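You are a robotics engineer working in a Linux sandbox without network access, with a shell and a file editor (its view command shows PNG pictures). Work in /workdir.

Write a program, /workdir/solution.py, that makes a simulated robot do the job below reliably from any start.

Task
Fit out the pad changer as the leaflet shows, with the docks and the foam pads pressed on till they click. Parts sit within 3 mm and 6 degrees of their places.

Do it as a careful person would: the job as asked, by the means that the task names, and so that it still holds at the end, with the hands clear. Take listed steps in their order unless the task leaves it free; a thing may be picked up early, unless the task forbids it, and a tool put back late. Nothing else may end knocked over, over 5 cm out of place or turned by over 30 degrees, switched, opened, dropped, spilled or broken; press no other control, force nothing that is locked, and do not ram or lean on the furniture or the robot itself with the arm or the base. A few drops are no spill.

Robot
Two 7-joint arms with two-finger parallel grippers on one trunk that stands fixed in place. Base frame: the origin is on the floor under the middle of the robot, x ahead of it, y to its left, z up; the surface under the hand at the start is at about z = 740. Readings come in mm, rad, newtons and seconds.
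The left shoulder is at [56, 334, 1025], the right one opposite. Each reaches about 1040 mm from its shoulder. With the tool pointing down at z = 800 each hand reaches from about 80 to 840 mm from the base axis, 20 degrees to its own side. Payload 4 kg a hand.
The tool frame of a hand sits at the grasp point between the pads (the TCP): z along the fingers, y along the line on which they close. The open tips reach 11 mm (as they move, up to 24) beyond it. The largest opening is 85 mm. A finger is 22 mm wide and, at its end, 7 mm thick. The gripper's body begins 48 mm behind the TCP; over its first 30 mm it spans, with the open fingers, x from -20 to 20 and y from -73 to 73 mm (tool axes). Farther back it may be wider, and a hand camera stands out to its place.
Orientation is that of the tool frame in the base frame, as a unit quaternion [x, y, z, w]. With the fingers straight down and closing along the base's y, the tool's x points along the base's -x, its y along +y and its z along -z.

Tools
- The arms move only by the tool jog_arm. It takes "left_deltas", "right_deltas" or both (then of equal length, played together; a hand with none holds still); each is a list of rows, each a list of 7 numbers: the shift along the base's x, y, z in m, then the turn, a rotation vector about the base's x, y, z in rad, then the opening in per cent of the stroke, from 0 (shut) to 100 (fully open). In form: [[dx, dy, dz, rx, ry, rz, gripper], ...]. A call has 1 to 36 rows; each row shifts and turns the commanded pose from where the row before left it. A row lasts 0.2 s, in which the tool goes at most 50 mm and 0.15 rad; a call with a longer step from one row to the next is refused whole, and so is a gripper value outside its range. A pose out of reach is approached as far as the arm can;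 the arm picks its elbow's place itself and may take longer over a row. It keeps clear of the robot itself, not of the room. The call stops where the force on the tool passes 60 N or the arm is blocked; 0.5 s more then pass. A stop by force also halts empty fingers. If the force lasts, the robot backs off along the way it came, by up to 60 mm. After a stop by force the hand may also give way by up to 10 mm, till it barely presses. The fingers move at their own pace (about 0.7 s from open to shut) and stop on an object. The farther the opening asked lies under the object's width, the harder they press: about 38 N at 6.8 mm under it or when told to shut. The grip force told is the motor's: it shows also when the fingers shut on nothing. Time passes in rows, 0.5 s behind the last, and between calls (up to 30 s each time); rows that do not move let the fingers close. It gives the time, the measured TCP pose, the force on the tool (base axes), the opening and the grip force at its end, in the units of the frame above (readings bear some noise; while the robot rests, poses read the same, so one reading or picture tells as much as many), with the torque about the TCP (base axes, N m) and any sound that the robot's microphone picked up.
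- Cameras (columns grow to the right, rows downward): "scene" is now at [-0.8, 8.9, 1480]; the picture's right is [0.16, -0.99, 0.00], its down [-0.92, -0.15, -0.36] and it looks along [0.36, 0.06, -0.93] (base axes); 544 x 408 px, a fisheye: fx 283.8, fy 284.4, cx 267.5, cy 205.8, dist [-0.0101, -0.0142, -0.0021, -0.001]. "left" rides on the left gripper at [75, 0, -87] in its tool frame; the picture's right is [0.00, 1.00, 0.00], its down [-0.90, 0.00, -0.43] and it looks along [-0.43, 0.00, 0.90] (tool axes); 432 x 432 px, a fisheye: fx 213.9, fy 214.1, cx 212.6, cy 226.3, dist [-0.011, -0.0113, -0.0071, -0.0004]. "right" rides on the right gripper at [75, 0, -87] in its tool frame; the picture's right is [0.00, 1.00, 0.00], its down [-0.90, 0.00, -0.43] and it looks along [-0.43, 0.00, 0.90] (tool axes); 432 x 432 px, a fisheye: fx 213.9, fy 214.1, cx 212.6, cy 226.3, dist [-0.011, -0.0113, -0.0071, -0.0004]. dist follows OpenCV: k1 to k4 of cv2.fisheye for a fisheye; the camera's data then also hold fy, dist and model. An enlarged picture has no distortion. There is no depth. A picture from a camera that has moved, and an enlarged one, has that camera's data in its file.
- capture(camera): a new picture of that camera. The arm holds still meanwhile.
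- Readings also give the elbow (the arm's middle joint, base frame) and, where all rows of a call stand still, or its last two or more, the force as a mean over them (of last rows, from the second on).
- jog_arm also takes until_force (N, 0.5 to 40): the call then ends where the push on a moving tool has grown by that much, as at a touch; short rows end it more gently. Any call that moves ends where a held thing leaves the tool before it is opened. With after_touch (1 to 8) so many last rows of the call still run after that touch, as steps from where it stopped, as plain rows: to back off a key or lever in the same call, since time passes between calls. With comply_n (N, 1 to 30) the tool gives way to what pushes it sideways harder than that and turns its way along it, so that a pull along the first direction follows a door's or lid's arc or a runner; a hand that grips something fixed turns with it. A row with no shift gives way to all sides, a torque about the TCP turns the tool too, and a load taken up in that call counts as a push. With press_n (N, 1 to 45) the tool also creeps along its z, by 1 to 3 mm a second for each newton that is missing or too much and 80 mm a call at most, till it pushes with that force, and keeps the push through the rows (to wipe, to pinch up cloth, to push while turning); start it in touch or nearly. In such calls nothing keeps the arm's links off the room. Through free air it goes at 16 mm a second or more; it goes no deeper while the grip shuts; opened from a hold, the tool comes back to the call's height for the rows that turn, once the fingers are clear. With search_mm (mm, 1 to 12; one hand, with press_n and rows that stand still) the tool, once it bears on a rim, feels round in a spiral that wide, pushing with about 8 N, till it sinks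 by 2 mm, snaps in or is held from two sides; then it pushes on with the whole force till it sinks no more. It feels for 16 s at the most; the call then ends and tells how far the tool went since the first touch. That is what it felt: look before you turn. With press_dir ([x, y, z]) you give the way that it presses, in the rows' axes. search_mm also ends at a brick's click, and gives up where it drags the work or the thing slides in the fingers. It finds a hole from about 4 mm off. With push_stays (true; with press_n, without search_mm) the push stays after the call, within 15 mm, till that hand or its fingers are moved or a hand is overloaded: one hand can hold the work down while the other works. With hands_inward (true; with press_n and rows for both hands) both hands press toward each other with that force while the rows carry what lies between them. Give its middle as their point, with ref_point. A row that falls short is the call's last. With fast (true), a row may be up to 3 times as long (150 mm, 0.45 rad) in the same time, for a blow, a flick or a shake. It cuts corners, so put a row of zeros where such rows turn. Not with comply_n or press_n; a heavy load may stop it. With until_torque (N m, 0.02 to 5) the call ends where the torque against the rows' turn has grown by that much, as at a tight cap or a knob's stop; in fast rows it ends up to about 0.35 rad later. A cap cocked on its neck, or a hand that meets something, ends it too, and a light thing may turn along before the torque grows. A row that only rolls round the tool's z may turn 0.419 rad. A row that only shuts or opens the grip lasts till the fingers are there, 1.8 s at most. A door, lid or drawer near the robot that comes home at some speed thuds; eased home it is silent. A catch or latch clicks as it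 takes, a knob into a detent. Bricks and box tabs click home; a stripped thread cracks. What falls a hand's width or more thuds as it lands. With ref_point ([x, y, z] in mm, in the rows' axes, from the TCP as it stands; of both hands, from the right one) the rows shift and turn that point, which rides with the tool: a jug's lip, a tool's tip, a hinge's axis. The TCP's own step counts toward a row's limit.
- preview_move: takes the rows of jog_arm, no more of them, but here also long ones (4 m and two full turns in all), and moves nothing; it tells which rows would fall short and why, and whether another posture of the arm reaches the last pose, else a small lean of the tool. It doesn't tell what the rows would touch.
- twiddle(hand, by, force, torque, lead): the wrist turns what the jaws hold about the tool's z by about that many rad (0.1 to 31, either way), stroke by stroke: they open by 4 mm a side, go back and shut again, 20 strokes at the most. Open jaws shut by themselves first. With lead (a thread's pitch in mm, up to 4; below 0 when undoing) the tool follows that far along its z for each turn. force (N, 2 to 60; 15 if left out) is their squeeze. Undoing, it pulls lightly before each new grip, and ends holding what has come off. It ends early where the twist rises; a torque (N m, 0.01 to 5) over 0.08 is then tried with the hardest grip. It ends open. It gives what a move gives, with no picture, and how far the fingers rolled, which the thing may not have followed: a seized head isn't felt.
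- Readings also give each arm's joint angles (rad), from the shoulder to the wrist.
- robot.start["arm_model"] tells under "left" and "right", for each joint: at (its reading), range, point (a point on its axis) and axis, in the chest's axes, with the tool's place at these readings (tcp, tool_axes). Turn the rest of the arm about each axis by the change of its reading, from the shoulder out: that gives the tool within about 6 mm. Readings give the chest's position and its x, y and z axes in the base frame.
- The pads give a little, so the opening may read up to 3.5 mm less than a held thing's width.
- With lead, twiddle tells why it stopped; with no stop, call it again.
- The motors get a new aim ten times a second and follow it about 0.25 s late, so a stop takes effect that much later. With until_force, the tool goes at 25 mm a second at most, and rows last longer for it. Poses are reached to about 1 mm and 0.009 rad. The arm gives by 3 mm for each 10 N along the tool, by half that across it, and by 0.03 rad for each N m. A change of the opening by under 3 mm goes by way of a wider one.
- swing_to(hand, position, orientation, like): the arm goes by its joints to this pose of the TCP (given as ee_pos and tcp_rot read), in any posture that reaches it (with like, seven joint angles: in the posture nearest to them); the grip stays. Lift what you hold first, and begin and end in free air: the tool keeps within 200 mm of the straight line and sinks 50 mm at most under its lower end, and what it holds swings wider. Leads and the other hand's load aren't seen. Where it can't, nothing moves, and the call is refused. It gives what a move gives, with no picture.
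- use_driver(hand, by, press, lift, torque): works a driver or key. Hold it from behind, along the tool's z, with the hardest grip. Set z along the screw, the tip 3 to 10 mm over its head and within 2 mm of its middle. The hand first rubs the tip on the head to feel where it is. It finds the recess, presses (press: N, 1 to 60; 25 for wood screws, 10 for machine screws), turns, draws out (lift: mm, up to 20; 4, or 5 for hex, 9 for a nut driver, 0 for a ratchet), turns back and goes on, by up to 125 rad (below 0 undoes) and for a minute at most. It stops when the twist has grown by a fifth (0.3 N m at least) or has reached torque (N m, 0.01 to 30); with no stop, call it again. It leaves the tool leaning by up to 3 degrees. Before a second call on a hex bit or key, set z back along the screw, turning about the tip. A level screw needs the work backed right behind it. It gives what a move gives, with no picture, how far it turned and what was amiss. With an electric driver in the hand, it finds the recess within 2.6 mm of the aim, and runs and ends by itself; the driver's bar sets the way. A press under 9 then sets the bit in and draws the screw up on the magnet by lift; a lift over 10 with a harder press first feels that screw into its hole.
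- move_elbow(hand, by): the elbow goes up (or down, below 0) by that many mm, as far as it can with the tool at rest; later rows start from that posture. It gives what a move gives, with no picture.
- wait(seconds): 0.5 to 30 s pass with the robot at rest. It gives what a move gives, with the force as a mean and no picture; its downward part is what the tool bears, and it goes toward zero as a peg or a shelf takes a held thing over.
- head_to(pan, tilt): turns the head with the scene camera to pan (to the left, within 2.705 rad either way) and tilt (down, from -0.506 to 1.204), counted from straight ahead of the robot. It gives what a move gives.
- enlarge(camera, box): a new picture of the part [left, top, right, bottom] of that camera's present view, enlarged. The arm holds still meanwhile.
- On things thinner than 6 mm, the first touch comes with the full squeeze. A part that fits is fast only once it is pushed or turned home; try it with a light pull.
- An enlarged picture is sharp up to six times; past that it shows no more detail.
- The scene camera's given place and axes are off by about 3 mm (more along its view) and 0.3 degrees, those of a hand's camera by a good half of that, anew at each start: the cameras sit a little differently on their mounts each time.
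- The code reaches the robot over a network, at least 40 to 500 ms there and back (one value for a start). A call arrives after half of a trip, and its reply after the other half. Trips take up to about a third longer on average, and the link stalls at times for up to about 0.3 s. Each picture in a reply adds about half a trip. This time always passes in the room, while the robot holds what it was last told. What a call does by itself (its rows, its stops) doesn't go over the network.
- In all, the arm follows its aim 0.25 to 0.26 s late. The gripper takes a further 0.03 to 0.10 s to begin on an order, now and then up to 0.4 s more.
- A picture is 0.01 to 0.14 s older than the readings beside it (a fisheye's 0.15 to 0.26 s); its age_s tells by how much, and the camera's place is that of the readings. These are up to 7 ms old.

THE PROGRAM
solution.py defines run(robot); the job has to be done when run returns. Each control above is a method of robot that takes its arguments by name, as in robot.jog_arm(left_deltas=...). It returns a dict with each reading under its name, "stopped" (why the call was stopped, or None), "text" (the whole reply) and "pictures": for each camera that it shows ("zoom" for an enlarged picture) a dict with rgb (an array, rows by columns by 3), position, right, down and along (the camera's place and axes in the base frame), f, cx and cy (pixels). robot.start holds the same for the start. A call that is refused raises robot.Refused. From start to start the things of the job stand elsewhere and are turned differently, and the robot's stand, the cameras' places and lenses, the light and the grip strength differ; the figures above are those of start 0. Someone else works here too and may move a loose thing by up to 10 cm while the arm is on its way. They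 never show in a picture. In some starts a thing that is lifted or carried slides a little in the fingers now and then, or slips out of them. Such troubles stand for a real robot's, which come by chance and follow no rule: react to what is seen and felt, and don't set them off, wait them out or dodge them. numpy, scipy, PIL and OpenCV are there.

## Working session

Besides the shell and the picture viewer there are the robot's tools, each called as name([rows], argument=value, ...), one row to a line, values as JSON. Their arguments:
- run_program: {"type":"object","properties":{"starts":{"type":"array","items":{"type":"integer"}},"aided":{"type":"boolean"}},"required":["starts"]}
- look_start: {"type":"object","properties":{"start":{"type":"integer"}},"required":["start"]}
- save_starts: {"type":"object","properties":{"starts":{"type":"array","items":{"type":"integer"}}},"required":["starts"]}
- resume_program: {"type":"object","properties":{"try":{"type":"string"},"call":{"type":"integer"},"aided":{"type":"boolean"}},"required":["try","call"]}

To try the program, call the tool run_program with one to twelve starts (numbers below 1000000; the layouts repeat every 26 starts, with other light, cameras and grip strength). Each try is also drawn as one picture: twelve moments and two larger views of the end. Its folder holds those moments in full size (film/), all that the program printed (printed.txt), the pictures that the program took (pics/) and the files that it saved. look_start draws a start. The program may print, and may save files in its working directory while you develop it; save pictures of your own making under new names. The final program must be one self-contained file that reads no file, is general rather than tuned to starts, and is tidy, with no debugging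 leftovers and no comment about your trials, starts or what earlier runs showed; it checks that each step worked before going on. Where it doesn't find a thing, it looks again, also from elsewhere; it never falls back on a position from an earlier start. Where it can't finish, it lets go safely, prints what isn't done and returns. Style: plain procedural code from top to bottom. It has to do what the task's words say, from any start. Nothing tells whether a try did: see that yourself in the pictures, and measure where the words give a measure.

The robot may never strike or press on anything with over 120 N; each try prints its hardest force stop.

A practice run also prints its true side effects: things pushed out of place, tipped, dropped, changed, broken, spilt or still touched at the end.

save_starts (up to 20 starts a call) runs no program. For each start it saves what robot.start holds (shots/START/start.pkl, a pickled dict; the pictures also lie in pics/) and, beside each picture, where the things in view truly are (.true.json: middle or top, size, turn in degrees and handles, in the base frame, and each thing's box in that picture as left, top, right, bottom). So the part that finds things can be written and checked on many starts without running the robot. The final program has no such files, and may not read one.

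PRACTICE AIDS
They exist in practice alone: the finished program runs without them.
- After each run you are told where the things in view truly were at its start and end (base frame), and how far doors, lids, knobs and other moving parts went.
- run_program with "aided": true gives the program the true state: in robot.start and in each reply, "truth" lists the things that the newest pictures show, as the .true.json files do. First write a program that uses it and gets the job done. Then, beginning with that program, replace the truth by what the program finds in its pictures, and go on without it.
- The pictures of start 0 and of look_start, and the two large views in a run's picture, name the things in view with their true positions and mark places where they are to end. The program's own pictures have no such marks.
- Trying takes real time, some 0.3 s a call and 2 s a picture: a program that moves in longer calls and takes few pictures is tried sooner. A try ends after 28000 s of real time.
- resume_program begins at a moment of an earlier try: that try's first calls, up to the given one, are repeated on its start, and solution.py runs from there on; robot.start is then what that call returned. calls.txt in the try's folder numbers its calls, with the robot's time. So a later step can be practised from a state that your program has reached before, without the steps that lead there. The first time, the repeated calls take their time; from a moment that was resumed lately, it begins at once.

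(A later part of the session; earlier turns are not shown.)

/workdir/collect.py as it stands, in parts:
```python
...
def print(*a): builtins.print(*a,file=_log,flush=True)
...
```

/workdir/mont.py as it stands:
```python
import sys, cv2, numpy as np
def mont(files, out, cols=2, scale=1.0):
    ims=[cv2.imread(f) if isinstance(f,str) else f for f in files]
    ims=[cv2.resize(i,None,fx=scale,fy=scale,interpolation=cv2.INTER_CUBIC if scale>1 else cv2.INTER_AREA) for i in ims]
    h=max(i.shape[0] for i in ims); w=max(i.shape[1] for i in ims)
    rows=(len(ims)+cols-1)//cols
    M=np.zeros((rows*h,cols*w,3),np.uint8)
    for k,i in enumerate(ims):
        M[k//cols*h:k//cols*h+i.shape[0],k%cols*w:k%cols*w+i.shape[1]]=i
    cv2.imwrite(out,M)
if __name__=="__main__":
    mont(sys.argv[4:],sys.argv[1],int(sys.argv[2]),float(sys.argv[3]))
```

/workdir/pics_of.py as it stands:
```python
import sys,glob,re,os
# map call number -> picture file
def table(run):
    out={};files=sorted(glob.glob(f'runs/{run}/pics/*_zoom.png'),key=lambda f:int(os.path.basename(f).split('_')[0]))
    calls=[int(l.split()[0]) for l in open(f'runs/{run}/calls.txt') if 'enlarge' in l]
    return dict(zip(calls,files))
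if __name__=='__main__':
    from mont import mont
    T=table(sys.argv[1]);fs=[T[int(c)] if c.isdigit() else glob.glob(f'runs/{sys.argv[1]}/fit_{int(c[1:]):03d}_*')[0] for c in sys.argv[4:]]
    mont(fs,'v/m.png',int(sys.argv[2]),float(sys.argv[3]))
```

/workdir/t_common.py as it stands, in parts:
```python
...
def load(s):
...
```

run_program(starts=[19,20,21,22,23,24,25])

```text
start 19: the program ran to its end; ended at 647 s after 345 calls; force stops 0; side effects: none; picture: runs/022_start19/film.png
truly, at the start (base frame, mm): large backing plate middle [483.0, -87.0, 761.0], turned -49.0 degrees; small backing plate middle [646.0, -230.0, 771.0], turned 75.0 degrees; large backing plate middle [572.0, 202.0, 771.0], turned -178.0 degrees; small backing plate middle [632.0, -290.0, 771.0], turned -2.0 degrees; short dock middle [780.0, 277.0, 755.0], turned 13.0 degrees; blue spot pad middle [520.0, -364.0, 760.0], turned -178.0 degrees; tall dock middle [731.0, 382.0, 776.0], turned -6.0 degrees; purple spot pad middle [816.0, -268.0, 750.0], turned 90.0 degrees; short dock middle [482.0, 252.0, 755.0], turned -76.0 degrees; green spot pad middle [686.0, -367.0, 760.0], turned 41.0 degrees; tall dock middle [626.0, 358.0, 776.0], turned -23.0 degrees; red spot pad middle [510.0, -269.0, 760.0], turned -63.0 degrees; pad changer base middle [590.0, 5.0, 759.0], turned -90.0 degrees; pad changer kit board middle [635.0, 5.0, 756.0], turned -90.0 degrees
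truly, at the end (base frame, mm): large backing plate middle [598.0, -28.0, 787.0], turned -49.0 degrees; small backing plate middle [598.0, 38.0, 809.0], turned 79.0 degrees; large backing plate middle [599.0, 104.0, 787.0], turned -177.0 degrees; small backing plate middle [598.0, -94.0, 809.0], turned 54.0 degrees; short dock middle [598.0, 104.0, 771.0], turned -32.0 degrees; blue spot pad middle [599.0, 104.0, 810.0], turned -179.0 degrees; tall dock middle [598.0, 38.0, 782.0], turned -37.0 degrees; purple spot pad middle [598.0, 38.0, 832.0], turned 135.0 degrees; short dock middle [598.0, -28.0, 771.0], turned -74.0 degrees; green spot pad middle [598.0, -28.0, 810.0], turned 42.0 degrees; tall dock middle [598.0, -94.0, 782.0], turned -23.0 degrees; red spot pad middle [598.0, -94.0, 832.0], turned -63.0 degrees
The fingers missed the small plate; looking again.
The pad changer is fitted out.

start 20: the program ran to its end; ended at 603 s after 330 calls; force stops 0; side effects: none; picture: runs/022_start20/film.png
truly, at the start (base frame, mm): large backing plate middle [849.0, 390.0, 761.0], turned -167.0 degrees; small backing plate middle [766.0, -257.0, 771.0], turned -157.0 degrees; large backing plate middle [653.0, 237.0, 771.0], turned -170.0 degrees; small backing plate middle [636.0, -211.0, 771.0], turned -94.0 degrees; short dock middle [557.0, 76.0, 765.0], turned 100.0 degrees; blue spot pad middle [755.0, -367.0, 750.0], turned -88.0 degrees; tall dock middle [563.0, 130.0, 776.0], turned -47.0 degrees; purple spot pad middle [935.0, -343.0, 750.0], turned 128.0 degrees; short dock middle [638.0, 307.0, 765.0], turned 150.0 degrees; green spot pad middle [665.0, -133.0, 760.0], turned 93.0 degrees; tall dock middle [761.0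, 480.0, 766.0], turned -23.0 degrees; red spot pad middle [650.0, -332.0, 760.0], turned 89.0 degrees; pad changer base middle [640.0, 55.0, 759.0], turned -90.0 degrees; pad changer kit board middle [685.0, 55.0, 756.0], turned -90.0 degrees
truly, at the end (base frame, mm): large backing plate middle [648.0, 154.0, 787.0], turned 129.0 degrees; small backing plate middle [648.0, -44.0, 809.0], turned -127.0 degrees; large backing plate middle [648.0, 22.0, 787.0], turned -171.0 degrees; small backing plate middle [648.0, 88.0, 809.0], turned -95.0 degrees; short dock middle [648.0, 22.0, 771.0], turned 101.0 degrees; blue spot pad middle [648.0, 154.0, 810.0], turned 60.0 degrees; tall dock middle [648.0, -44.0, 782.0], turned -46.0 degrees; purple spot pad middle [648.0, 88.0, 832.0], turned -157.0 degrees; short dock middle [648.0, 154.0, 771.0], turned 150.0 degrees; green spot pad middle [648.0, 22.0, 810.0], turned 92.0 degrees; tall dock middle [648.0, 88.0, 782.0], turned -84.0 degrees; red spot pad middle [648.0, -44.0, 832.0], turned 118.0 degrees
The pad changer is fitted out.

start 21: the program ran to its end; ended at 574 s after 339 calls; force stops 0; side effects: none; picture: runs/022_start21/film.png
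truly, at the start (base frame, mm): large backing plate middle [755.0, 187.0, 771.0], turned 156.0 degrees; small backing plate middle [740.0, -63.0, 771.0], turned -77.0 degrees; large backing plate middle [475.0, -14.0, 761.0], turned -32.0 degrees; small backing plate middle [775.0, 272.0, 761.0], turned 74.0 degrees; short dock middle [649.0, 367.0, 765.0], turned 97.0 degrees; blue spot pad middle [508.0, -313.0, 760.0], turned 148.0 degrees; tall dock middle [664.0, 200.0, 776.0], turned -47.0 degrees; purple spot pad middle [789.0, -317.0, 750.0], turned -132.0 degrees; short dock middle [469.0, 233.0, 754.0], turned 71.0 degrees; green spot pad middle [663.0, -410.0, 755.0], turned 147.0 degrees; tall dock middle [570.0, 276.0, 776.0], turned 146.0 degrees; red spot pad middle [763.0, -151.0, 760.0], turned -55.0 degrees; pad changer base middle [590.0, 5.0, 759.0], turned -90.0 degrees; pad changer kit board middle [635.0, 5.0, 756.0], turned -90.0 degrees
truly, at the end (base frame, mm): large backing plate middle [598.0, 104.0, 787.0], turned 110.0 degrees; small backing plate middle [598.0, -94.0, 809.0], turned -108.0 degrees; large backing plate middle [598.0, -28.0, 787.0], turned -33.0 degrees; small backing plate middle [598.0, 38.0, 809.0], turned 44.0 degrees; short dock middle [598.0, 104.0, 771.0], turned 97.0 degrees; blue spot pad middle [598.0, 104.0, 810.0], turned 148.0 degrees; tall dock middle [598.0, -94.0, 782.0], turned -46.0 degrees; purple spot pad middle [598.0, 38.0, 832.0], turned -87.0 degrees; short dock middle [598.0, -28.0, 771.0], turned 48.0 degrees; green spot pad middle [598.0, -28.0, 810.0], turned 176.0 degrees; tall dock middle [598.0, 38.0, 782.0], turned 146.0 degrees; red spot pad middle [598.0, -94.0, 832.0], turned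 -72.0 degrees
The pad changer is fitted out.

start 22: the program ran to its end; ended at 745 s after 383 calls; force stops 0; side effects: none; picture: runs/022_start22/film.png
truly, at the start (base frame, mm): large backing plate middle [659.0, 283.0, 771.0], turned 121.0 degrees; small backing plate middle [688.0, -253.0, 771.0], turned 122.0 degrees; large backing plate middle [750.0, 97.0, 771.0], turned 154.0 degrees; small backing plate middle [786.0, -202.0, 755.0], turned -51.0 degrees; short dock middle [554.0, 335.0, 765.0], turned -85.0 degrees; blue spot pad middle [612.0, -138.0, 760.0], turned -90.0 degrees; tall dock middle [723.0, 480.0, 766.0], turned -41.0 degrees; purple spot pad middle [753.0, -127.0, 760.0], turned 92.0 degrees; short dock middle [471.0, 391.0, 754.0], turned -105.0 degrees; green spot pad middle [478.0, -52.0, 750.0], turned 45.0 degrees; tall dock middle [517.0, 286.0, 776.0], turned 6.0 degrees; red spot pad middle [567.0, -209.0, 760.0], turned 135.0 degrees; pad changer base middle [590.0, 55.0, 759.0], turned -90.0 degrees; pad changer kit board middle [635.0, 55.0, 756.0], turned -90.0 degrees
truly, at the end (base frame, mm): large backing plate middle [598.0, 154.0, 787.0], turned 122.0 degrees; small backing plate middle [598.0, -44.0, 809.0], turned 122.0 degrees; large backing plate middle [598.0, 22.0, 787.0], turned 124.0 degrees; small backing plate middle [598.0, 88.0, 809.0], turned 78.0 degrees; short dock middle [598.0, 154.0, 771.0], turned -85.0 degrees; blue spot pad middle [598.0, 154.0, 810.0], turned -90.0 degrees; tall dock middle [598.0, 88.0, 782.0], turned -71.0 degrees; purple spot pad middle [598.0, 88.0, 832.0], turned 77.0 degrees; short dock middle [598.0, 22.0, 771.0], turned 146.0 degrees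; green spot pad middle [598.0, 22.0, 810.0], turned -30.0 degrees; tall dock middle [598.0, -44.0, 782.0], turned 7.0 degrees; red spot pad middle [598.0, -44.0, 832.0], turned 135.0 degrees
The pad changer is fitted out.

start 23: the program ran to its end; ended at 639 s after 352 calls; force stops 0; side effects: none; picture: runs/022_start23/film.png
truly, at the start (base frame, mm): large backing plate middle [521.0, 286.0, 771.0], turned 141.0 degrees; small backing plate middle [507.0, -340.0, 771.0], turned 28.0 degrees; large backing plate middle [616.0, 300.0, 771.0], turned -104.0 degrees; small backing plate middle [730.0, -13.0, 771.0], turned -99.0 degrees; short dock middle [540.0, 200.0, 765.0], turned 57.0 degrees; blue spot pad middle [758.0, -248.0, 760.0], turned 146.0 degrees; tall dock middle [609.0, 194.0, 776.0], turned -168.0 degrees; purple spot pad middle [637.0, -195.0, 760.0], turned -35.0 degrees; short dock middle [665.0, 432.0, 755.0], turned -90.0 degrees; green spot pad middle [621.0, -317.0, 760.0], turned -69.0 degrees; tall dock middle [559.0, 411.0, 766.0], turned -116.0 degrees; red spot pad middle [687.0, -403.0, 755.0], turned -12.0 degrees; pad changer base middle [590.0, 5.0, 759.0], turned -90.0 degrees; pad changer kit board middle [635.0, 5.0, 756.0], turned -90.0 degrees
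truly, at the end (base frame, mm): large backing plate middle [598.0, -28.0, 787.0], turned 141.0 degrees; small backing plate middle [598.0, -94.0, 809.0], turned 28.0 degrees; large backing plate middle [598.0, 104.0, 787.0], turned -103.0 degrees; small backing plate middle [598.0, 38.0, 809.0], turned -83.0 degrees; short dock middle [598.0, -28.0, 771.0], turned 57.0 degrees; blue spot pad middle [598.0, 104.0, 810.0], turned 177.0 degrees; tall dock middle [598.0, -94.0, 782.0], turned -168.0 degrees; purple spot pad middle [598.0, 38.0, 832.0], turned -33.0 degrees; short dock middle [598.0, 104.0, 771.0], turned -124.0 degrees; green spot pad middle [598.0, -28.0, 810.0], turned -69.0 degrees; tall dock middle [598.0, 38.0, 782.0], turned -116.0 degrees; red spot pad middle [598.0, -94.0, 832.0], turned -12.0 degrees
The fingers missed the short dock; looking again.
The pad changer is fitted out.

start 24: the program ran to its end; ended at 755 s after 394 calls; force stops 0; side effects: none; picture: runs/022_start24/film.png
truly, at the start (base frame, mm): large backing plate middle [765.0, -220.0, 771.0], turned -27.0 degrees; small backing plate middle [825.0, -467.0, 761.0], turned 89.0 degrees; large backing plate middle [531.0, 199.0, 757.0], turned -169.0 degrees; small backing plate middle [768.0, -311.0, 771.0], turned -124.0 degrees; short dock middle [599.0, 124.0, 765.0], turned -126.0 degrees; blue spot pad middle [541.0, -399.0, 757.0], turned 107.0 degrees; tall dock middle [628.0, 268.0, 766.0], turned -6.0 degrees; purple spot pad middle [760.0, -513.0, 760.0], turned 55.0 degrees; short dock middle [857.0, -6.0, 754.0], turned -89.0 degrees; green spot pad middle [545.0, -293.0, 757.0], turned -90.0 degrees; tall dock middle [739.0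, -52.0, 776.0], turned 171.0 degrees; red spot pad middle [572.0, -504.0, 760.0], turned 57.0 degrees; pad changer base middle [640.0, -145.0, 759.0], turned -90.0 degrees; pad changer kit board middle [685.0, -145.0, 756.0], turned -90.0 degrees
truly, at the end (base frame, mm): large backing plate middle [648.0, -178.0, 787.0], turned -26.0 degrees; small backing plate middle [648.0, -244.0, 809.0], turned 149.0 degrees; large backing plate middle [648.0, -46.0, 787.0], turned -44.0 degrees; small backing plate middle [648.0, -112.0, 809.0], turned -110.0 degrees; short dock middle [648.0, -46.0, 771.0], turned -125.0 degrees; blue spot pad middle [648.0, -46.0, 810.0], turned -117.0 degrees; tall dock middle [648.0, -112.0, 782.0], turned -4.0 degrees; purple spot pad middle [648.0, -112.0, 832.0], turned 39.0 degrees; short dock middle [648.0, -178.0, 771.0], turned 61.0 degrees; green spot pad middle [648.0, -178.0, 810.0], turned 12.0 degrees; tall dock middle [648.0, -244.0, 782.0], turned -34.0 degrees; red spot pad middle [648.0, -244.0, 832.0], turned 58.0 degrees
The fingers missed the tall dock; looking again.
The pad changer is fitted out.

start 25: the program ran to its end; ended at 566 s after 336 calls; force stops 0; side effects: none; picture: runs/022_start25/film.png
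truly, at the start (base frame, mm): large backing plate middle [651.0, 133.0, 771.0], turned -84.0 degrees; small backing plate middle [791.0, -306.0, 761.0], turned -169.0 degrees; large backing plate middle [622.0, 338.0, 771.0], turned -178.0 degrees; small backing plate middle [480.0, 74.0, 761.0], turned -76.0 degrees; short dock middle [568.0, 194.0, 765.0], turned 84.0 degrees; blue spot pad middle [696.0, -230.0, 760.0], turned 47.0 degrees; tall dock middle [747.0, 230.0, 776.0], turned -176.0 degrees; purple spot pad middle [442.0, -220.0, 750.0], turned 140.0 degrees; short dock middle [760.0, 176.0, 765.0], turned -98.0 degrees; green spot pad middle [784.0, -438.0, 756.0], turned 75.0 degrees; tall dock middle [548.0, 326.0, 776.0], turned -46.0 degrees; red spot pad middle [637.0, -454.0, 755.0], turned 72.0 degrees; pad changer base middle [590.0, -45.0, 759.0], turned -90.0 degrees; pad changer kit board middle [635.0, -45.0, 756.0], turned -90.0 degrees
truly, at the end (base frame, mm): large backing plate middle [598.0, -78.0, 787.0], turned -84.0 degrees; small backing plate middle [598.0, -144.0, 809.0], turned -125.0 degrees; large backing plate middle [598.0, 54.0, 787.0], turned -178.0 degrees; small backing plate middle [598.0, -12.0, 809.0], turned -78.0 degrees; short dock middle [598.0, 54.0, 771.0], turned 83.0 degrees; blue spot pad middle [598.0, 54.0, 810.0], turned 47.0 degrees; tall dock middle [598.0, -144.0, 782.0], turned 169.0 degrees; purple spot pad middle [598.0, -12.0, 832.0], turned 139.0 degrees; short dock middle [598.0, -78.0, 771.0], turned -97.0 degrees; green spot pad middle [598.0, -78.0, 810.0], turned 49.0 degrees; tall dock middle [598.0, -12.0, 782.0], turned -46.0 degrees; red spot pad middle [598.0, -144.0, 832.0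], turned 73.0 degrees
The pad changer is fitted out.
```

```bash
cd /workdir; cat > goes.py <<'EOF'
"""split a final-build run into goes by its pictures; show goes that never reached the base"""
import sys,json,cv2,numpy as np
from pics_of import table
from mont import mont
ims=[]
for run in sys.argv[1:]:
    T=table(run);goes=[];cur=None
    for c,f in T.items():
        d=json.load(open(f[:-3]+'json'));head=d['position'][2]>1350
        if c<32: continue
        if head:
            if cur is None or cur['hand']: cur=dict(head=[],hand=[]);goes.append(cur)
            cur['head'].append((f,d))
        elif cur: cur['hand'].append((c,f,d))
    print(run,[len(g['hand']) for g in goes])
    for g,n in zip(goes,goes[1:]):
        if len(g['hand'])==1:
            c,f,d=g['hand'][0];P=np.array(d['position'])+np.array(d['along'])*(765-d['position'][2])/d['along'][2]
            def px(d):
                q=[(P-d['position'])@np.array(d[k]) for k in('right','down','along')];return np.array([q[0]/q[2]*d['f']+d['cx'],q[1]/q[2]*d['f']+d['cy']])
            k=int(np.argmin([np.linalg.norm(px(e)-[e['cx'],e['cy']]) for _,e in g['head'][-8:]]))
            row=[cv2.imread(f),cv2.imread(g['head'][-8:][k][0]),cv2.imread(n['head'][:8][k][0])]
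            row=[cv2.resize(i,(400,400)) for i in row]
            for i,t in zip(row,('%s hand, call %d'%(run,c),'head before','head after')): cv2.putText(i,t,(3,15),0,.5,(0,0,255),1)
            ims+=row
if ims: mont(ims,'v/m.png',3,1)
EOF
python3 goes.py 022_start19 022_start23 022_start24
```

```text
022_start19 [3, 3, 3, 3, 3, 3, 3, 1, 3, 3, 3, 3, 3, 0]
022_start23 [1, 3, 3, 3, 3, 3, 3, 3, 3, 3, 3, 3, 3, 0]
022_start24 [3, 2, 3, 3, 1, 2, 3, 3, 3, 3, 3, 3, 3, 4, 3, 0]
```

View /workdir/v/m.png

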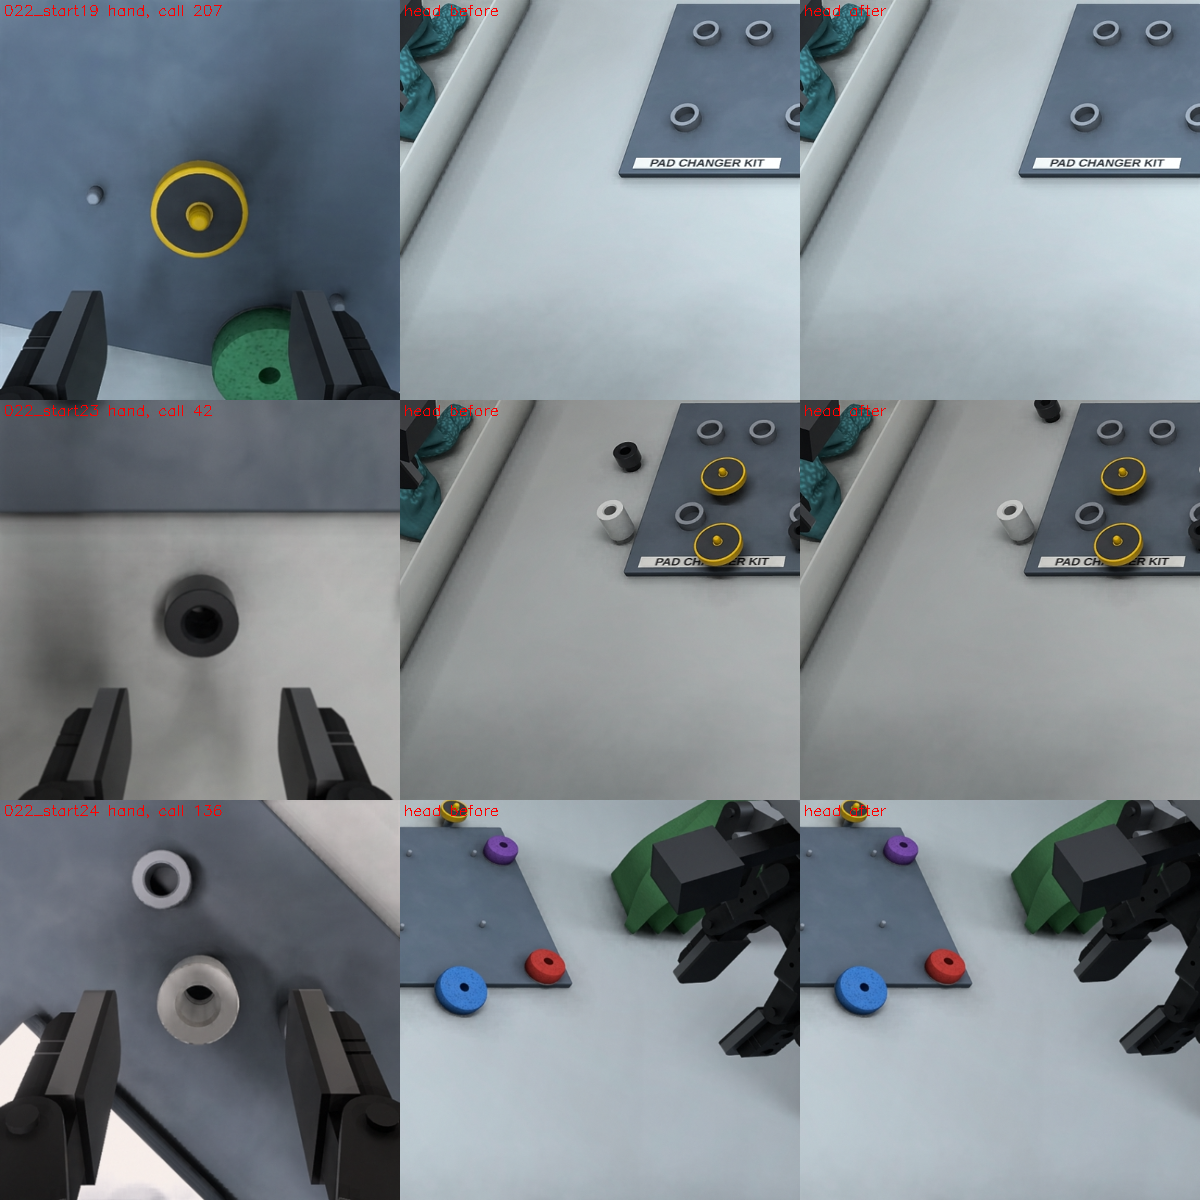

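```bash
cd /workdir; python3 - <<'EOF'
s=open('goes.py').read()
a=s.index("            def px(d):");b=s.index("            row=[cv2.imread(f)")
s=s[:a]+"""            def change(x,y):
                x,y=(cv2.GaussianBlur(cv2.imread(z[0]),(0,0),2).astype(float) for z in (x,y));return (abs(x-y).max(-1)>40).sum() if x.shape==y.shape else 0
            k=int(np.argmax([change(x,y) for x,y in zip(g['head'][-8:],n['head'][:8])]))
"""+s[b:]
open('goes.py','w').write(s)
EOF
python3 goes.py 022_start19 022_start24
```

```text
022_start19 [3, 3, 3, 3, 3, 3, 3, 1, 3, 3, 3, 3, 3, 0]
022_start24 [3, 2, 3, 3, 1, 2, 3, 3, 3, 3, 3, 3, 3, 4, 3, 0]
```

View /workdir/v/m.png

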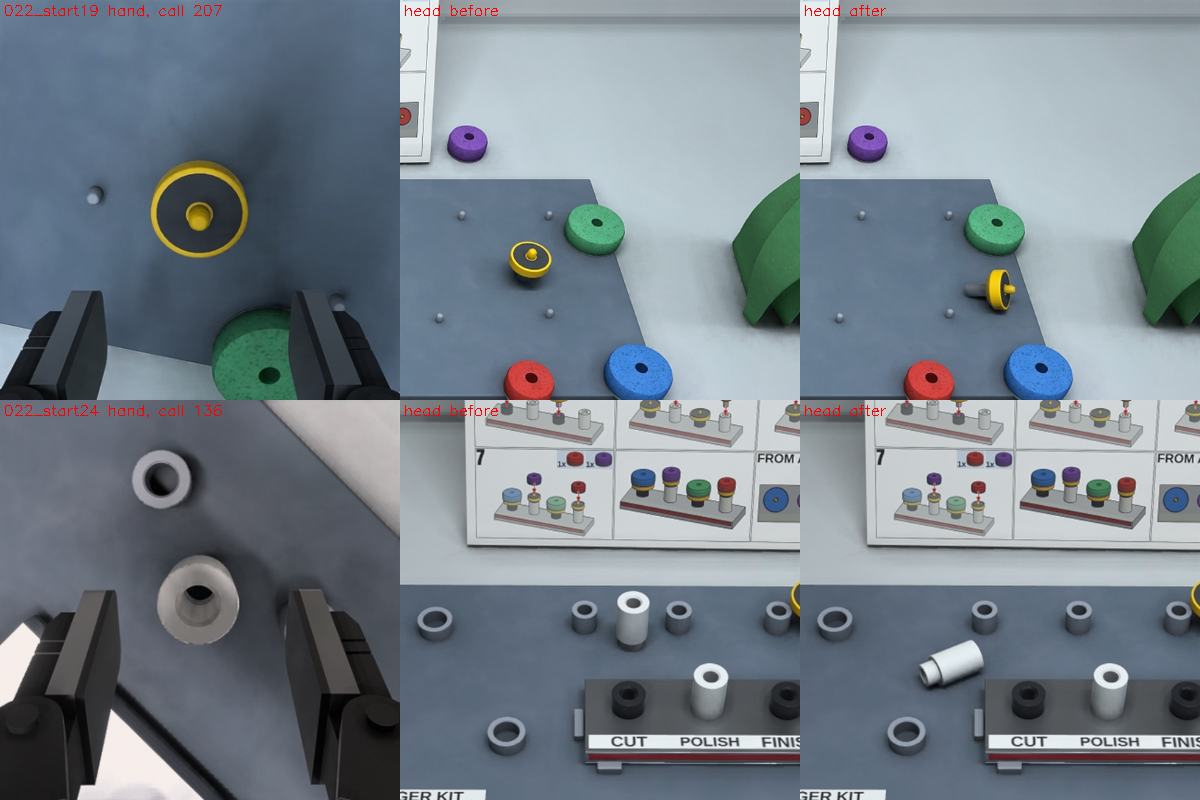

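run_program(starts=[104,135,163,192,219,246,274,302,330,358])

```text
start 104: the program ran to its end; ended at 798 s after 446 calls; force stops 0; side effects: none; picture: runs/023_start104/film.png
truly, at the start (base frame, mm): large backing plate middle [759.0, 402.0, 771.0], turned -41.0 degrees; small backing plate middle [786.0, 244.0, 754.0], turned -141.0 degrees; large backing plate middle [695.0, 145.0, 771.0], turned -153.0 degrees; small backing plate middle [698.0, 227.0, 771.0], turned -4.0 degrees; short dock middle [482.0, 168.0, 755.0], turned 6.0 degrees; blue spot pad middle [792.0, -334.0, 755.0], turned 65.0 degrees; tall dock middle [802.0, 309.0, 766.0], turned 135.0 degrees; purple spot pad middle [779.0, -194.0, 756.0], turned 98.0 degrees; short dock middle [510.0, 383.0, 765.0], turned 16.0 degrees; green spot pad middle [638.0, -306.0, 760.0], turned -71.0 degrees; tall dock middle [573.0, 331.0, 776.0], turned -3.0 degrees; red spot pad middle [629.0, -234.0, 760.0], turned -3.0 degrees; pad changer base middle [590.0, 55.0, 759.0], turned -90.0 degrees; pad changer kit board middle [635.0, 55.0, 756.0], turned -90.0 degrees
truly, at the end (base frame, mm): large backing plate middle [598.0, 154.0, 787.0], turned -102.0 degrees; small backing plate middle [598.0, -44.0, 809.0], turned 83.0 degrees; large backing plate middle [598.0, 22.0, 787.0], turned -12.0 degrees; small backing plate middle [598.0, 88.0, 809.0], turned -5.0 degrees; short dock middle [598.0, 22.0, 771.0], turned 6.0 degrees; blue spot pad middle [598.0, 154.0, 810.0], turned 150.0 degrees; tall dock middle [598.0, 88.0, 782.0], turned 90.0 degrees; purple spot pad middle [598.0, 88.0, 832.0], turned 100.0 degrees; short dock middle [598.0, 154.0, 771.0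], turned 15.0 degrees; green spot pad middle [598.0, 22.0, 810.0], turned -72.0 degrees; tall dock middle [598.0, -44.0, 782.0], turned -95.0 degrees; red spot pad middle [598.0, -44.0, 832.0], turned -1.0 degrees
The fingers missed the tall dock; looking again.
The large plate slipped out of the fingers.
The pad changer is fitted out.

start 135: the program ran to its end; ended at 619 s after 331 calls; force stops 0; side effects: none; picture: runs/023_start135/film.png
truly, at the start (base frame, mm): large backing plate middle [491.0, -2.0, 761.0], turned -38.0 degrees; small backing plate middle [639.0, -318.0, 771.0], turned 118.0 degrees; large backing plate middle [742.0, 211.0, 771.0], turned 32.0 degrees; small backing plate middle [483.0, -128.0, 754.0], turned -79.0 degrees; short dock middle [519.0, 144.0, 765.0], turned -118.0 degrees; blue spot pad middle [770.0, -198.0, 759.0], turned 95.0 degrees; tall dock middle [635.0, 307.0, 776.0], turned 103.0 degrees; purple spot pad middle [568.0, -391.0, 758.0], turned -160.0 degrees; short dock middle [543.0, 425.0, 755.0], turned -17.0 degrees; green spot pad middle [743.0, -338.0, 760.0], turned -15.0 degrees; tall dock middle [798.0, 314.0, 766.0], turned 5.0 degrees; red spot pad middle [495.0, -330.0, 757.0], turned 92.0 degrees; pad changer base middle [590.0, 5.0, 759.0], turned -90.0 degrees; pad changer kit board middle [635.0, 5.0, 756.0], turned -90.0 degrees
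truly, at the end (base frame, mm): large backing plate middle [598.0, -28.0, 787.0], turned -37.0 degrees; small backing plate middle [598.0, -94.0, 809.0], turned 118.0 degrees; large backing plate middle [598.0, 105.0, 787.0], turned 2.0 degrees; small backing plate middle [598.0, 38.0, 809.0], turned 12.0 degrees; short dock middle [598.0, -28.0, 771.0], turned -163.0 degrees; blue spot pad middle [598.0, 105.0, 810.0], turned -174.0 degrees; tall dock middle [598.0, -94.0, 782.0], turned 103.0 degrees; purple spot pad middle [598.0, 38.0, 832.0], turned -98.0 degrees; short dock middle [598.0, 104.0, 771.0], turned -17.0 degrees; green spot pad middle [598.0, -28.0, 810.0], turned 46.0 degrees; tall dock middle [598.0, 38.0, 782.0], turned -41.0 degrees; red spot pad middle [598.0, -94.0, 832.0], turned -163.0 degrees
The pad changer is fitted out.

start 163: the program ran to its end; ended at 476 s after 327 calls; force stops 0; side effects: none; picture: runs/023_start163/film.png
truly, at the start (base frame, mm): large backing plate middle [728.0, 207.0, 771.0], turned 68.0 degrees; small backing plate middle [706.0, -96.0, 771.0], turned 179.0 degrees; large backing plate middle [491.0, 88.0, 761.0], turned 23.0 degrees; small backing plate middle [703.0, 375.0, 771.0], turned 120.0 degrees; short dock middle [520.0, 518.0, 755.0], turned 163.0 degrees; blue spot pad middle [777.0, -155.0, 757.0], turned 142.0 degrees; tall dock middle [613.0, 389.0, 776.0], turned 69.0 degrees; purple spot pad middle [551.0, -158.0, 760.0], turned -167.0 degrees; short dock middle [626.0, 292.0, 765.0], turned -179.0 degrees; green spot pad middle [707.0, -312.0, 755.0], turned -22.0 degrees; tall dock middle [513.0, 227.0, 776.0], turned -18.0 degrees; red spot pad middle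 [587.0, -305.0, 750.0], turned 140.0 degrees; pad changer base middle [590.0, 105.0, 759.0], turned -90.0 degrees; pad changer kit board middle [635.0, 105.0, 756.0], turned -90.0 degrees
truly, at the end (base frame, mm): large backing plate middle [598.0, 204.0, 787.0], turned 69.0 degrees; small backing plate middle [598.0, 6.0, 809.0], turned 177.0 degrees; large backing plate middle [598.0, 72.0, 787.0], turned 23.0 degrees; small backing plate middle [598.0, 138.0, 809.0], turned 119.0 degrees; short dock middle [598.0, 204.0, 771.0], turned 163.0 degrees; blue spot pad middle [598.0, 204.0, 810.0], turned -171.0 degrees; tall dock middle [598.0, 138.0, 782.0], turned 69.0 degrees; purple spot pad middle [598.0, 138.0, 832.0], turned 178.0 degrees; short dock middle [598.0, 72.0, 771.0], turned 166.0 degrees; green spot pad middle [598.0, 72.0, 810.0], turned 21.0 degrees; tall dock middle [598.0, 6.0, 782.0], turned -18.0 degrees; red spot pad middle [598.0, 6.0, 832.0], turned 138.0 degrees
The pad changer is fitted out.

start 192: the program ran to its end; ended at 488 s after 323 calls; force stops 0; side effects: none; picture: runs/023_start192/film.png
truly, at the start (base frame, mm): large backing plate middle [732.0, 270.0, 771.0], turned 59.0 degrees; small backing plate middle [598.0, -265.0, 771.0], turned 79.0 degrees; large backing plate middle [564.0, 485.0, 771.0], turned -135.0 degrees; small backing plate middle [478.0, 127.0, 761.0], turned 95.0 degrees; short dock middle [453.0, 67.0, 754.0], turned -88.0 degrees; blue spot pad middle [757.0, 182.0, 760.0], turned 10.0 degrees; tall dock middle [761.0, 366.0, 776.0], turned 93.0 degrees; purple spot pad middle [802.0, -157.0, 750.0], turned -132.0 degrees; short dock middle [671.0, 482.0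, 765.0], turned -173.0 degrees; green spot pad middle [757.0, -305.0, 756.0], turned -104.0 degrees; tall dock middle [513.0, 317.0, 776.0], turned -44.0 degrees; red spot pad middle [725.0, -40.0, 760.0], turned 58.0 degrees; pad changer base middle [590.0, 105.0, 759.0], turned -90.0 degrees; pad changer kit board middle [635.0, 105.0, 756.0], turned -90.0 degrees
truly, at the end (base frame, mm): large backing plate middle [598.0, 72.0, 787.0], turned 57.0 degrees; small backing plate middle [598.0, 7.0, 809.0], turned 79.0 degrees; large backing plate middle [598.0, 204.0, 787.0], turned -135.0 degrees; small backing plate middle [598.0, 138.0, 809.0], turned 95.0 degrees; short dock middle [598.0, 72.0, 771.0], turned -169.0 degrees; blue spot pad middle [598.0, 204.0, 810.0], turned -35.0 degrees; tall dock middle [598.0, 138.0, 782.0], turned 48.0 degrees; purple spot pad middle [598.0, 138.0, 832.0], turned -117.0 degrees; green spot pad middle [598.0, 72.0, 810.0], turned -95.0 degrees; tall dock middle [598.0, 6.0, 782.0], turned -44.0 degrees; red spot pad middle [598.0, 7.0, 832.0], turned 58.0 degrees
The pad changer is fitted out.

start 219: the program ran to its end; ended at 490 s after 334 calls; force stops 0; side effects: none; picture: runs/023_start219/film.png
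truly, at the start (base frame, mm): large backing plate middle [488.0, 206.0, 761.0], turned -37.0 degrees; small backing plate middle [573.0, -246.0, 771.0], turned -14.0 degrees; large backing plate middle [481.0, 80.0, 761.0], turned -137.0 degrees; small backing plate middle [732.0, 25.0, 771.0], turned -23.0 degrees; short dock middle [747.0, 183.0, 765.0], turned -127.0 degrees; blue spot pad middle [759.0, -276.0, 760.0], turned 101.0 degrees; tall dock middle [674.0, 355.0, 776.0], turned 103.0 degrees; purple spot pad middle [614.0, -310.0, 760.0], turned -24.0 degrees; short dock middle [595.0, 264.0, 765.0], turned 66.0 degrees; green spot pad middle [595.0, -400.0, 756.0], turned 72.0 degrees; tall dock middle [673.0, 418.0, 766.0], turned -6.0 degrees; red spot pad middle [724.0, -356.0, 760.0], turned -147.0 degrees; pad changer base middle [590.0, 5.0, 759.0], turned -90.0 degrees; pad changer kit board middle [635.0, 5.0, 756.0], turned -90.0 degrees
truly, at the end (base frame, mm): large backing plate middle [598.0, 104.0, 787.0], turned -38.0 degrees; small backing plate middle [598.0, -94.0, 809.0], turned -13.0 degrees; large backing plate middle [598.0, -28.0, 787.0], turned -137.0 degrees; small backing plate middle [598.0, 38.0, 809.0], turned -50.0 degrees; short dock middle [598.0, -28.0, 771.0], turned -157.0 degrees; blue spot pad middle [598.0, 104.0, 810.0], turned 131.0 degrees; tall dock middle [598.0, -94.0, 782.0], turned 103.0 degrees; purple spot pad middle [598.0, 38.0, 832.0], turned 34.0 degrees; short dock middle [598.0, 104.0, 771.0], turned 66.0 degrees; green spot pad middle [598.0, -28.0, 810.0], turned 106.0 degrees; tall dock middle [598.0, 38.0, 782.0], turned -7.0 degrees; red spot pad middle [598.0, -94.0, 832.0], turned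 -146.0 degrees
The pad changer is fitted out.

start 246: the program ran to its end; ended at 480 s after 330 calls; force stops 0; side effects: none; picture: runs/023_start246/film.png
truly, at the start (base frame, mm): large backing plate middle [691.0, -153.0, 771.0], turned 56.0 degrees; small backing plate middle [773.0, 97.0, 761.0], turned -100.0 degrees; large backing plate middle [593.0, 383.0, 771.0], turned 80.0 degrees; small backing plate middle [761.0, -37.0, 771.0], turned 167.0 degrees; short dock middle [699.0, 212.0, 765.0], turned -134.0 degrees; blue spot pad middle [783.0, -196.0, 756.0], turned -78.0 degrees; tall dock middle [759.0, 252.0, 776.0], turned 155.0 degrees; purple spot pad middle [657.0, -299.0, 756.0], turned 123.0 degrees; short dock middle [572.0, 508.0, 755.0], turned 28.0 degrees; green spot pad middle [512.0, -210.0, 760.0], turned -78.0 degrees; tall dock middle [494.0, 303.0, 766.0], turned -176.0 degrees; red spot pad middle [516.0, -124.0, 760.0], turned -149.0 degrees; pad changer base middle [590.0, 105.0, 759.0], turned -90.0 degrees; pad changer kit board middle [635.0, 105.0, 756.0], turned -90.0 degrees; pad changer leaflet middle [908.0, 96.0, 873.0], turned -90.0 degrees
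truly, at the end (base frame, mm): large backing plate middle [598.0, 72.0, 787.0], turned 56.0 degrees; small backing plate middle [598.0, 138.0, 809.0], turned -145.0 degrees; large backing plate middle [598.0, 205.0, 787.0], turned 80.0 degrees; small backing plate middle [598.0, 6.0, 809.0], turned -164.0 degrees; short dock middle [598.0, 72.0, 771.0], turned -134.0 degrees; blue spot pad middle [598.0, 205.0, 810.0], turned -47.0 degrees; tall dock middle [598.0, 6.0, 782.0], turned 109.0 degrees; purple spot pad middle [598.0, 138.0, 832.0], turned -145.0 degrees; short dock middle [598.0, 204.0, 771.0], turned 29.0 degrees; green spot pad middle [598.0, 72.0, 810.0], turned -79.0 degrees; tall dock middle [598.0, 138.0, 782.0], turned -176.0 degrees; red spot pad middle [598.0, 6.0, 832.0], turned -150.0 degrees
The pad changer is fitted out.

start 274: the program ran to its end; ended at 546 s after 358 calls; force stops 0; side effects: none; picture: runs/023_start274/film.png
truly, at the start (base frame, mm): large backing plate middle [723.0, -107.0, 771.0], turned 93.0 degrees; small backing plate middle [786.0, -357.0, 754.0], turned -130.0 degrees; large backing plate middle [608.0, 206.0, 771.0], turned 155.0 degrees; small backing plate middle [506.0, 46.0, 771.0], turned -52.0 degrees; short dock middle [491.0, 189.0, 755.0], turned -25.0 degrees; blue spot pad middle [687.0, -306.0, 760.0], turned -46.0 degrees; tall dock middle [633.0, 70.0, 776.0], turned -178.0 degrees; purple spot pad middle [497.0, -35.0, 757.0], turned 122.0 degrees; short dock middle [731.0, 106.0, 765.0], turned 80.0 degrees; green spot pad middle [507.0, -188.0, 760.0], turned -88.0 degrees; tall dock middle [456.0, 122.0, 754.0], turned -95.0 degrees; red spot pad middle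 [488.0, -315.0, 755.0], turned 13.0 degrees; pad changer base middle [590.0, -95.0, 759.0], turned -90.0 degrees; pad changer kit board middle [635.0, -95.0, 756.0], turned -90.0 degrees
truly, at the end (base frame, mm): large backing plate middle [598.0, -128.0, 787.0], turned 109.0 degrees; small backing plate middle [598.0, -194.0, 809.0], turned -48.0 degrees; large backing plate middle [598.0, 4.0, 787.0], turned 12.0 degrees; small backing plate middle [598.0, -61.0, 809.0], turned -53.0 degrees; short dock middle [598.0, 4.0, 771.0], turned -25.0 degrees; blue spot pad middle [598.0, 4.0, 810.0], turned -46.0 degrees; tall dock middle [598.0, -194.0, 782.0], turned -178.0 degrees; purple spot pad middle [598.0, -61.0, 832.0], turned 63.0 degrees; short dock middle [598.0, -128.0, 771.0], turned 80.0 degrees; green spot pad middle [598.0, -128.0, 810.0], turned -29.0 degrees; tall dock middle [598.0, -62.0, 782.0], turned -154.0 degrees; red spot pad middle [598.0, -194.0, 832.0], turned 88.0 degrees
The large plate is not where it was expected; looking for it.
The pad changer is fitted out.

start 302: the program ran to its end; ended at 843 s after 413 calls; force stops 0; side effects: none; picture: runs/023_start302/film.png
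truly, at the start (base frame, mm): large backing plate middle [735.0, -1.0, 767.0], turned 167.0 degrees; small backing plate middle [685.0, -406.0, 754.0], turned -172.0 degrees; large backing plate middle [488.0, 104.0, 761.0], turned 130.0 degrees; small backing plate middle [677.0, -94.0, 771.0], turned -83.0 degrees; short dock middle [729.0, 215.0, 765.0], turned 145.0 degrees; blue spot pad middle [794.0, -342.0, 750.0], turned 162.0 degrees; tall dock middle [489.0, 364.0, 766.0], turned 86.0 degrees; purple spot pad middle [359.0, -159.0, 750.0], turned -19.0 degrees; short dock middle [553.0, 310.0, 765.0], turned 170.0 degrees; green spot pad middle [588.0, -377.0, 760.0], turned -73.0 degrees; tall dock middle [607.0, 266.0, 776.0], turned 101.0 degrees; red spot pad middle [724.0, -169.0, 760.0], turned -124.0 degrees; pad changer base middle [590.0, 5.0, 759.0], turned -90.0 degrees; pad changer kit board middle [635.0, 5.0, 756.0], turned -90.0 degrees
truly, at the end (base frame, mm): large backing plate middle [598.0, -28.0, 787.0], turned 102.0 degrees; small backing plate middle [598.0, -93.0, 809.0], turned -141.0 degrees; large backing plate middle [598.0, 105.0, 787.0], turned 131.0 degrees; small backing plate middle [598.0, 38.0, 809.0], turned -83.0 degrees; short dock middle [598.0, -28.0, 771.0], turned 148.0 degrees; blue spot pad middle [598.0, 105.0, 810.0], turned -152.0 degrees; tall dock middle [598.0, 38.0, 782.0], turned 86.0 degrees; purple spot pad middle [598.0, 38.0, 832.0], turned -3.0 degrees; short dock middle [598.0, 104.0, 771.0], turned -171.0 degrees; green spot pad middle [598.0, -28.0, 810.0], turned -73.0 degrees; tall dock middle [598.0, -94.0, 782.0], turned 101.0 degrees; red spot pad middle [598.0, -93.0, 832.0],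 turned -107.0 degrees
The fingers missed the short dock; looking again.
The short dock slipped out of the fingers.
The large plate slipped out of the fingers.
The pad changer is fitted out.

start 330: the program ran to its end; ended at 1020 s after 507 calls; force stops 0; side effects: none; picture: runs/023_start330/film.png
truly, at the start (base frame, mm): large backing plate middle [532.0, 68.0, 761.0], turned -164.0 degrees; small backing plate middle [531.0, -31.0, 761.0], turned -26.0 degrees; large backing plate middle [542.0, 296.0, 761.0], turned 157.0 degrees; small backing plate middle [725.0, -87.0, 771.0], turned -137.0 degrees; short dock middle [781.0, 171.0, 765.0], turned 24.0 degrees; blue spot pad middle [713.0, -414.0, 750.0], turned -56.0 degrees; tall dock middle [506.0, 365.0, 754.0], turned -94.0 degrees; purple spot pad middle [796.0, -163.0, 760.0], turned -85.0 degrees; short dock middle [681.0, 193.0, 765.0], turned 133.0 degrees; green spot pad middle [605.0, -310.0, 760.0], turned 122.0 degrees; tall dock middle [662.0, 443.0, 754.0], turned 168.0 degrees; red spot pad middle [750.0, -271.0, 760.0], turned 71.0 degrees; pad changer base middle [640.0, 5.0, 759.0], turned -90.0 degrees; pad changer kit board middle [685.0, 5.0, 756.0], turned -90.0 degrees
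truly, at the end (base frame, mm): large backing plate middle [648.0, -28.0, 787.0], turned -163.0 degrees; small backing plate middle [648.0, 38.0, 809.0], turned -26.0 degrees; large backing plate middle [648.0, 104.0, 787.0], turned 93.0 degrees; small backing plate middle [648.0, -94.0, 809.0], turned -74.0 degrees; short dock middle [648.0, -28.0, 771.0], turned 23.0 degrees; blue spot pad middle [648.0, 104.0, 810.0], turned 93.0 degrees; tall dock middle [648.0, 38.0, 782.0], turned 161.0 degrees; purple spot pad middle [648.0, 38.0, 832.0], turned -87.0 degrees; short dock middle [648.0, 104.0, 771.0], turned 133.0 degrees; green spot pad middle [648.0, -28.0, 810.0], turned 150.0 degrees; tall dock middle [648.0, -94.0, 782.0], turned -180.0 degrees; red spot pad middle [648.0, -94.0, 832.0], turned 70.0 degrees
The tall dock slipped out of the fingers.
The tall dock is not where it was expected; looking for it.
The tall dock is not where it was expected; looking for it.
The tall dock is not where it was expected; looking for it.
The tall dock is not where it was expected; looking for it.
The tall dock is not where it was expected; looking for it.
The fingers missed the large plate; looking again.
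The small plate slipped out of the fingers.
The pad changer is fitted out.

start 358: the program ran to its end; ended at 576 s after 352 calls; force stops 0; side effects: none; picture: runs/023_start358/film.png
truly, at the start (base frame, mm): large backing plate middle [849.0, 390.0, 761.0], turned -167.0 degrees; small backing plate middle [766.0, -257.0, 771.0], turned -157.0 degrees; large backing plate middle [653.0, 237.0, 771.0], turned -170.0 degrees; small backing plate middle [636.0, -211.0, 771.0], turned -94.0 degrees; short dock middle [557.0, 76.0, 765.0], turned 100.0 degrees; blue spot pad middle [755.0, -367.0, 750.0], turned -88.0 degrees; tall dock middle [563.0, 130.0, 776.0], turned -47.0 degrees; purple spot pad middle [935.0, -343.0, 750.0], turned 128.0 degrees; short dock middle [638.0, 307.0, 765.0], turned 150.0 degrees; green spot pad middle [665.0, -133.0, 760.0], turned 93.0 degrees; tall dock middle [761.0, 480.0, 766.0], turned -23.0 degrees; red spot pad middle [650.0, -332.0, 760.0], turned 89.0 degrees; pad changer base middle [640.0, 55.0, 759.0], turned -90.0 degrees; pad changer kit board middle [685.0, 55.0, 756.0], turned -90.0 degrees
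truly, at the end (base frame, mm): large backing plate middle [648.0, 154.0, 787.0], turned 133.0 degrees; small backing plate middle [648.0, -44.0, 809.0], turned -128.0 degrees; large backing plate middle [648.0, 22.0, 787.0], turned -171.0 degrees; small backing plate middle [648.0, 88.0, 809.0], turned -109.0 degrees; short dock middle [648.0, 22.0, 771.0], turned 100.0 degrees; blue spot pad middle [648.0, 154.0, 810.0], turned 62.0 degrees; tall dock middle [648.0, -44.0, 782.0], turned -47.0 degrees; purple spot pad middle [648.0, 88.0, 832.0], turned -157.0 degrees; short dock middle [648.0, 154.0, 771.0], turned 143.0 degrees; green spot pad middle [648.0, 22.0, 810.0], turned 92.0 degrees; tall dock middle [648.0, 88.0, 782.0], turned -84.0 degrees; red spot pad middle [648.0, -44.0, 832.0], turned 90.0 degrees
The fingers missed the short dock; looking again.
The pad changer is fitted out.
```

```bash
cd /workdir; python3 - <<'EOF'
import json,cv2,numpy as np
from pics_of import table
from mont import mont
T=table('023_start192');C=sorted(T);ims=[cv2.resize(cv2.imread(T[C[-6]]),(360,360))];cv2.putText(ims[0],'192 end',(3,15),0,.5,(0,0,255),1)
T=table('023_start330');seq=[]
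for c,f in T.items():
    d=json.load(open(f[:-3]+'json'))
    if d['position'][2]<1350 and 85<c<260:
        P=np.array(d['position'])+np.array(d['along'])*(765-d['position'][2])/d['along'][2]
        seq.append((c,P.round()[:2].tolist()))
        if len(ims)<15:
            im=cv2.resize(cv2.imread(f),(360,360));cv2.putText(im,'%d %s'%seq[-1],(3,15),0,.5,(0,0,255),1);ims.append(im)
print(seq);mont(ims,'v/m.png',5,.85)
EOF
```

```text
[(89, [667.0, 462.0]), (98, [468.0, -131.0]), (112, [478.0, 368.0]), (121, [437.0, 185.0]), (133, [543.0, 183.0]), (152, [527.0, 0.0]), (164, [527.0, -74.0]), (176, [430.0, -170.0]), (182, [732.0, -72.0]), (188, [915.0, -20.0]), (202, [654.0, -439.0]), (214, [526.0, 112.0]), (225, [641.0, -507.0]), (251, [277.0, 190.0]), (257, [648.0, -5.0])]
```

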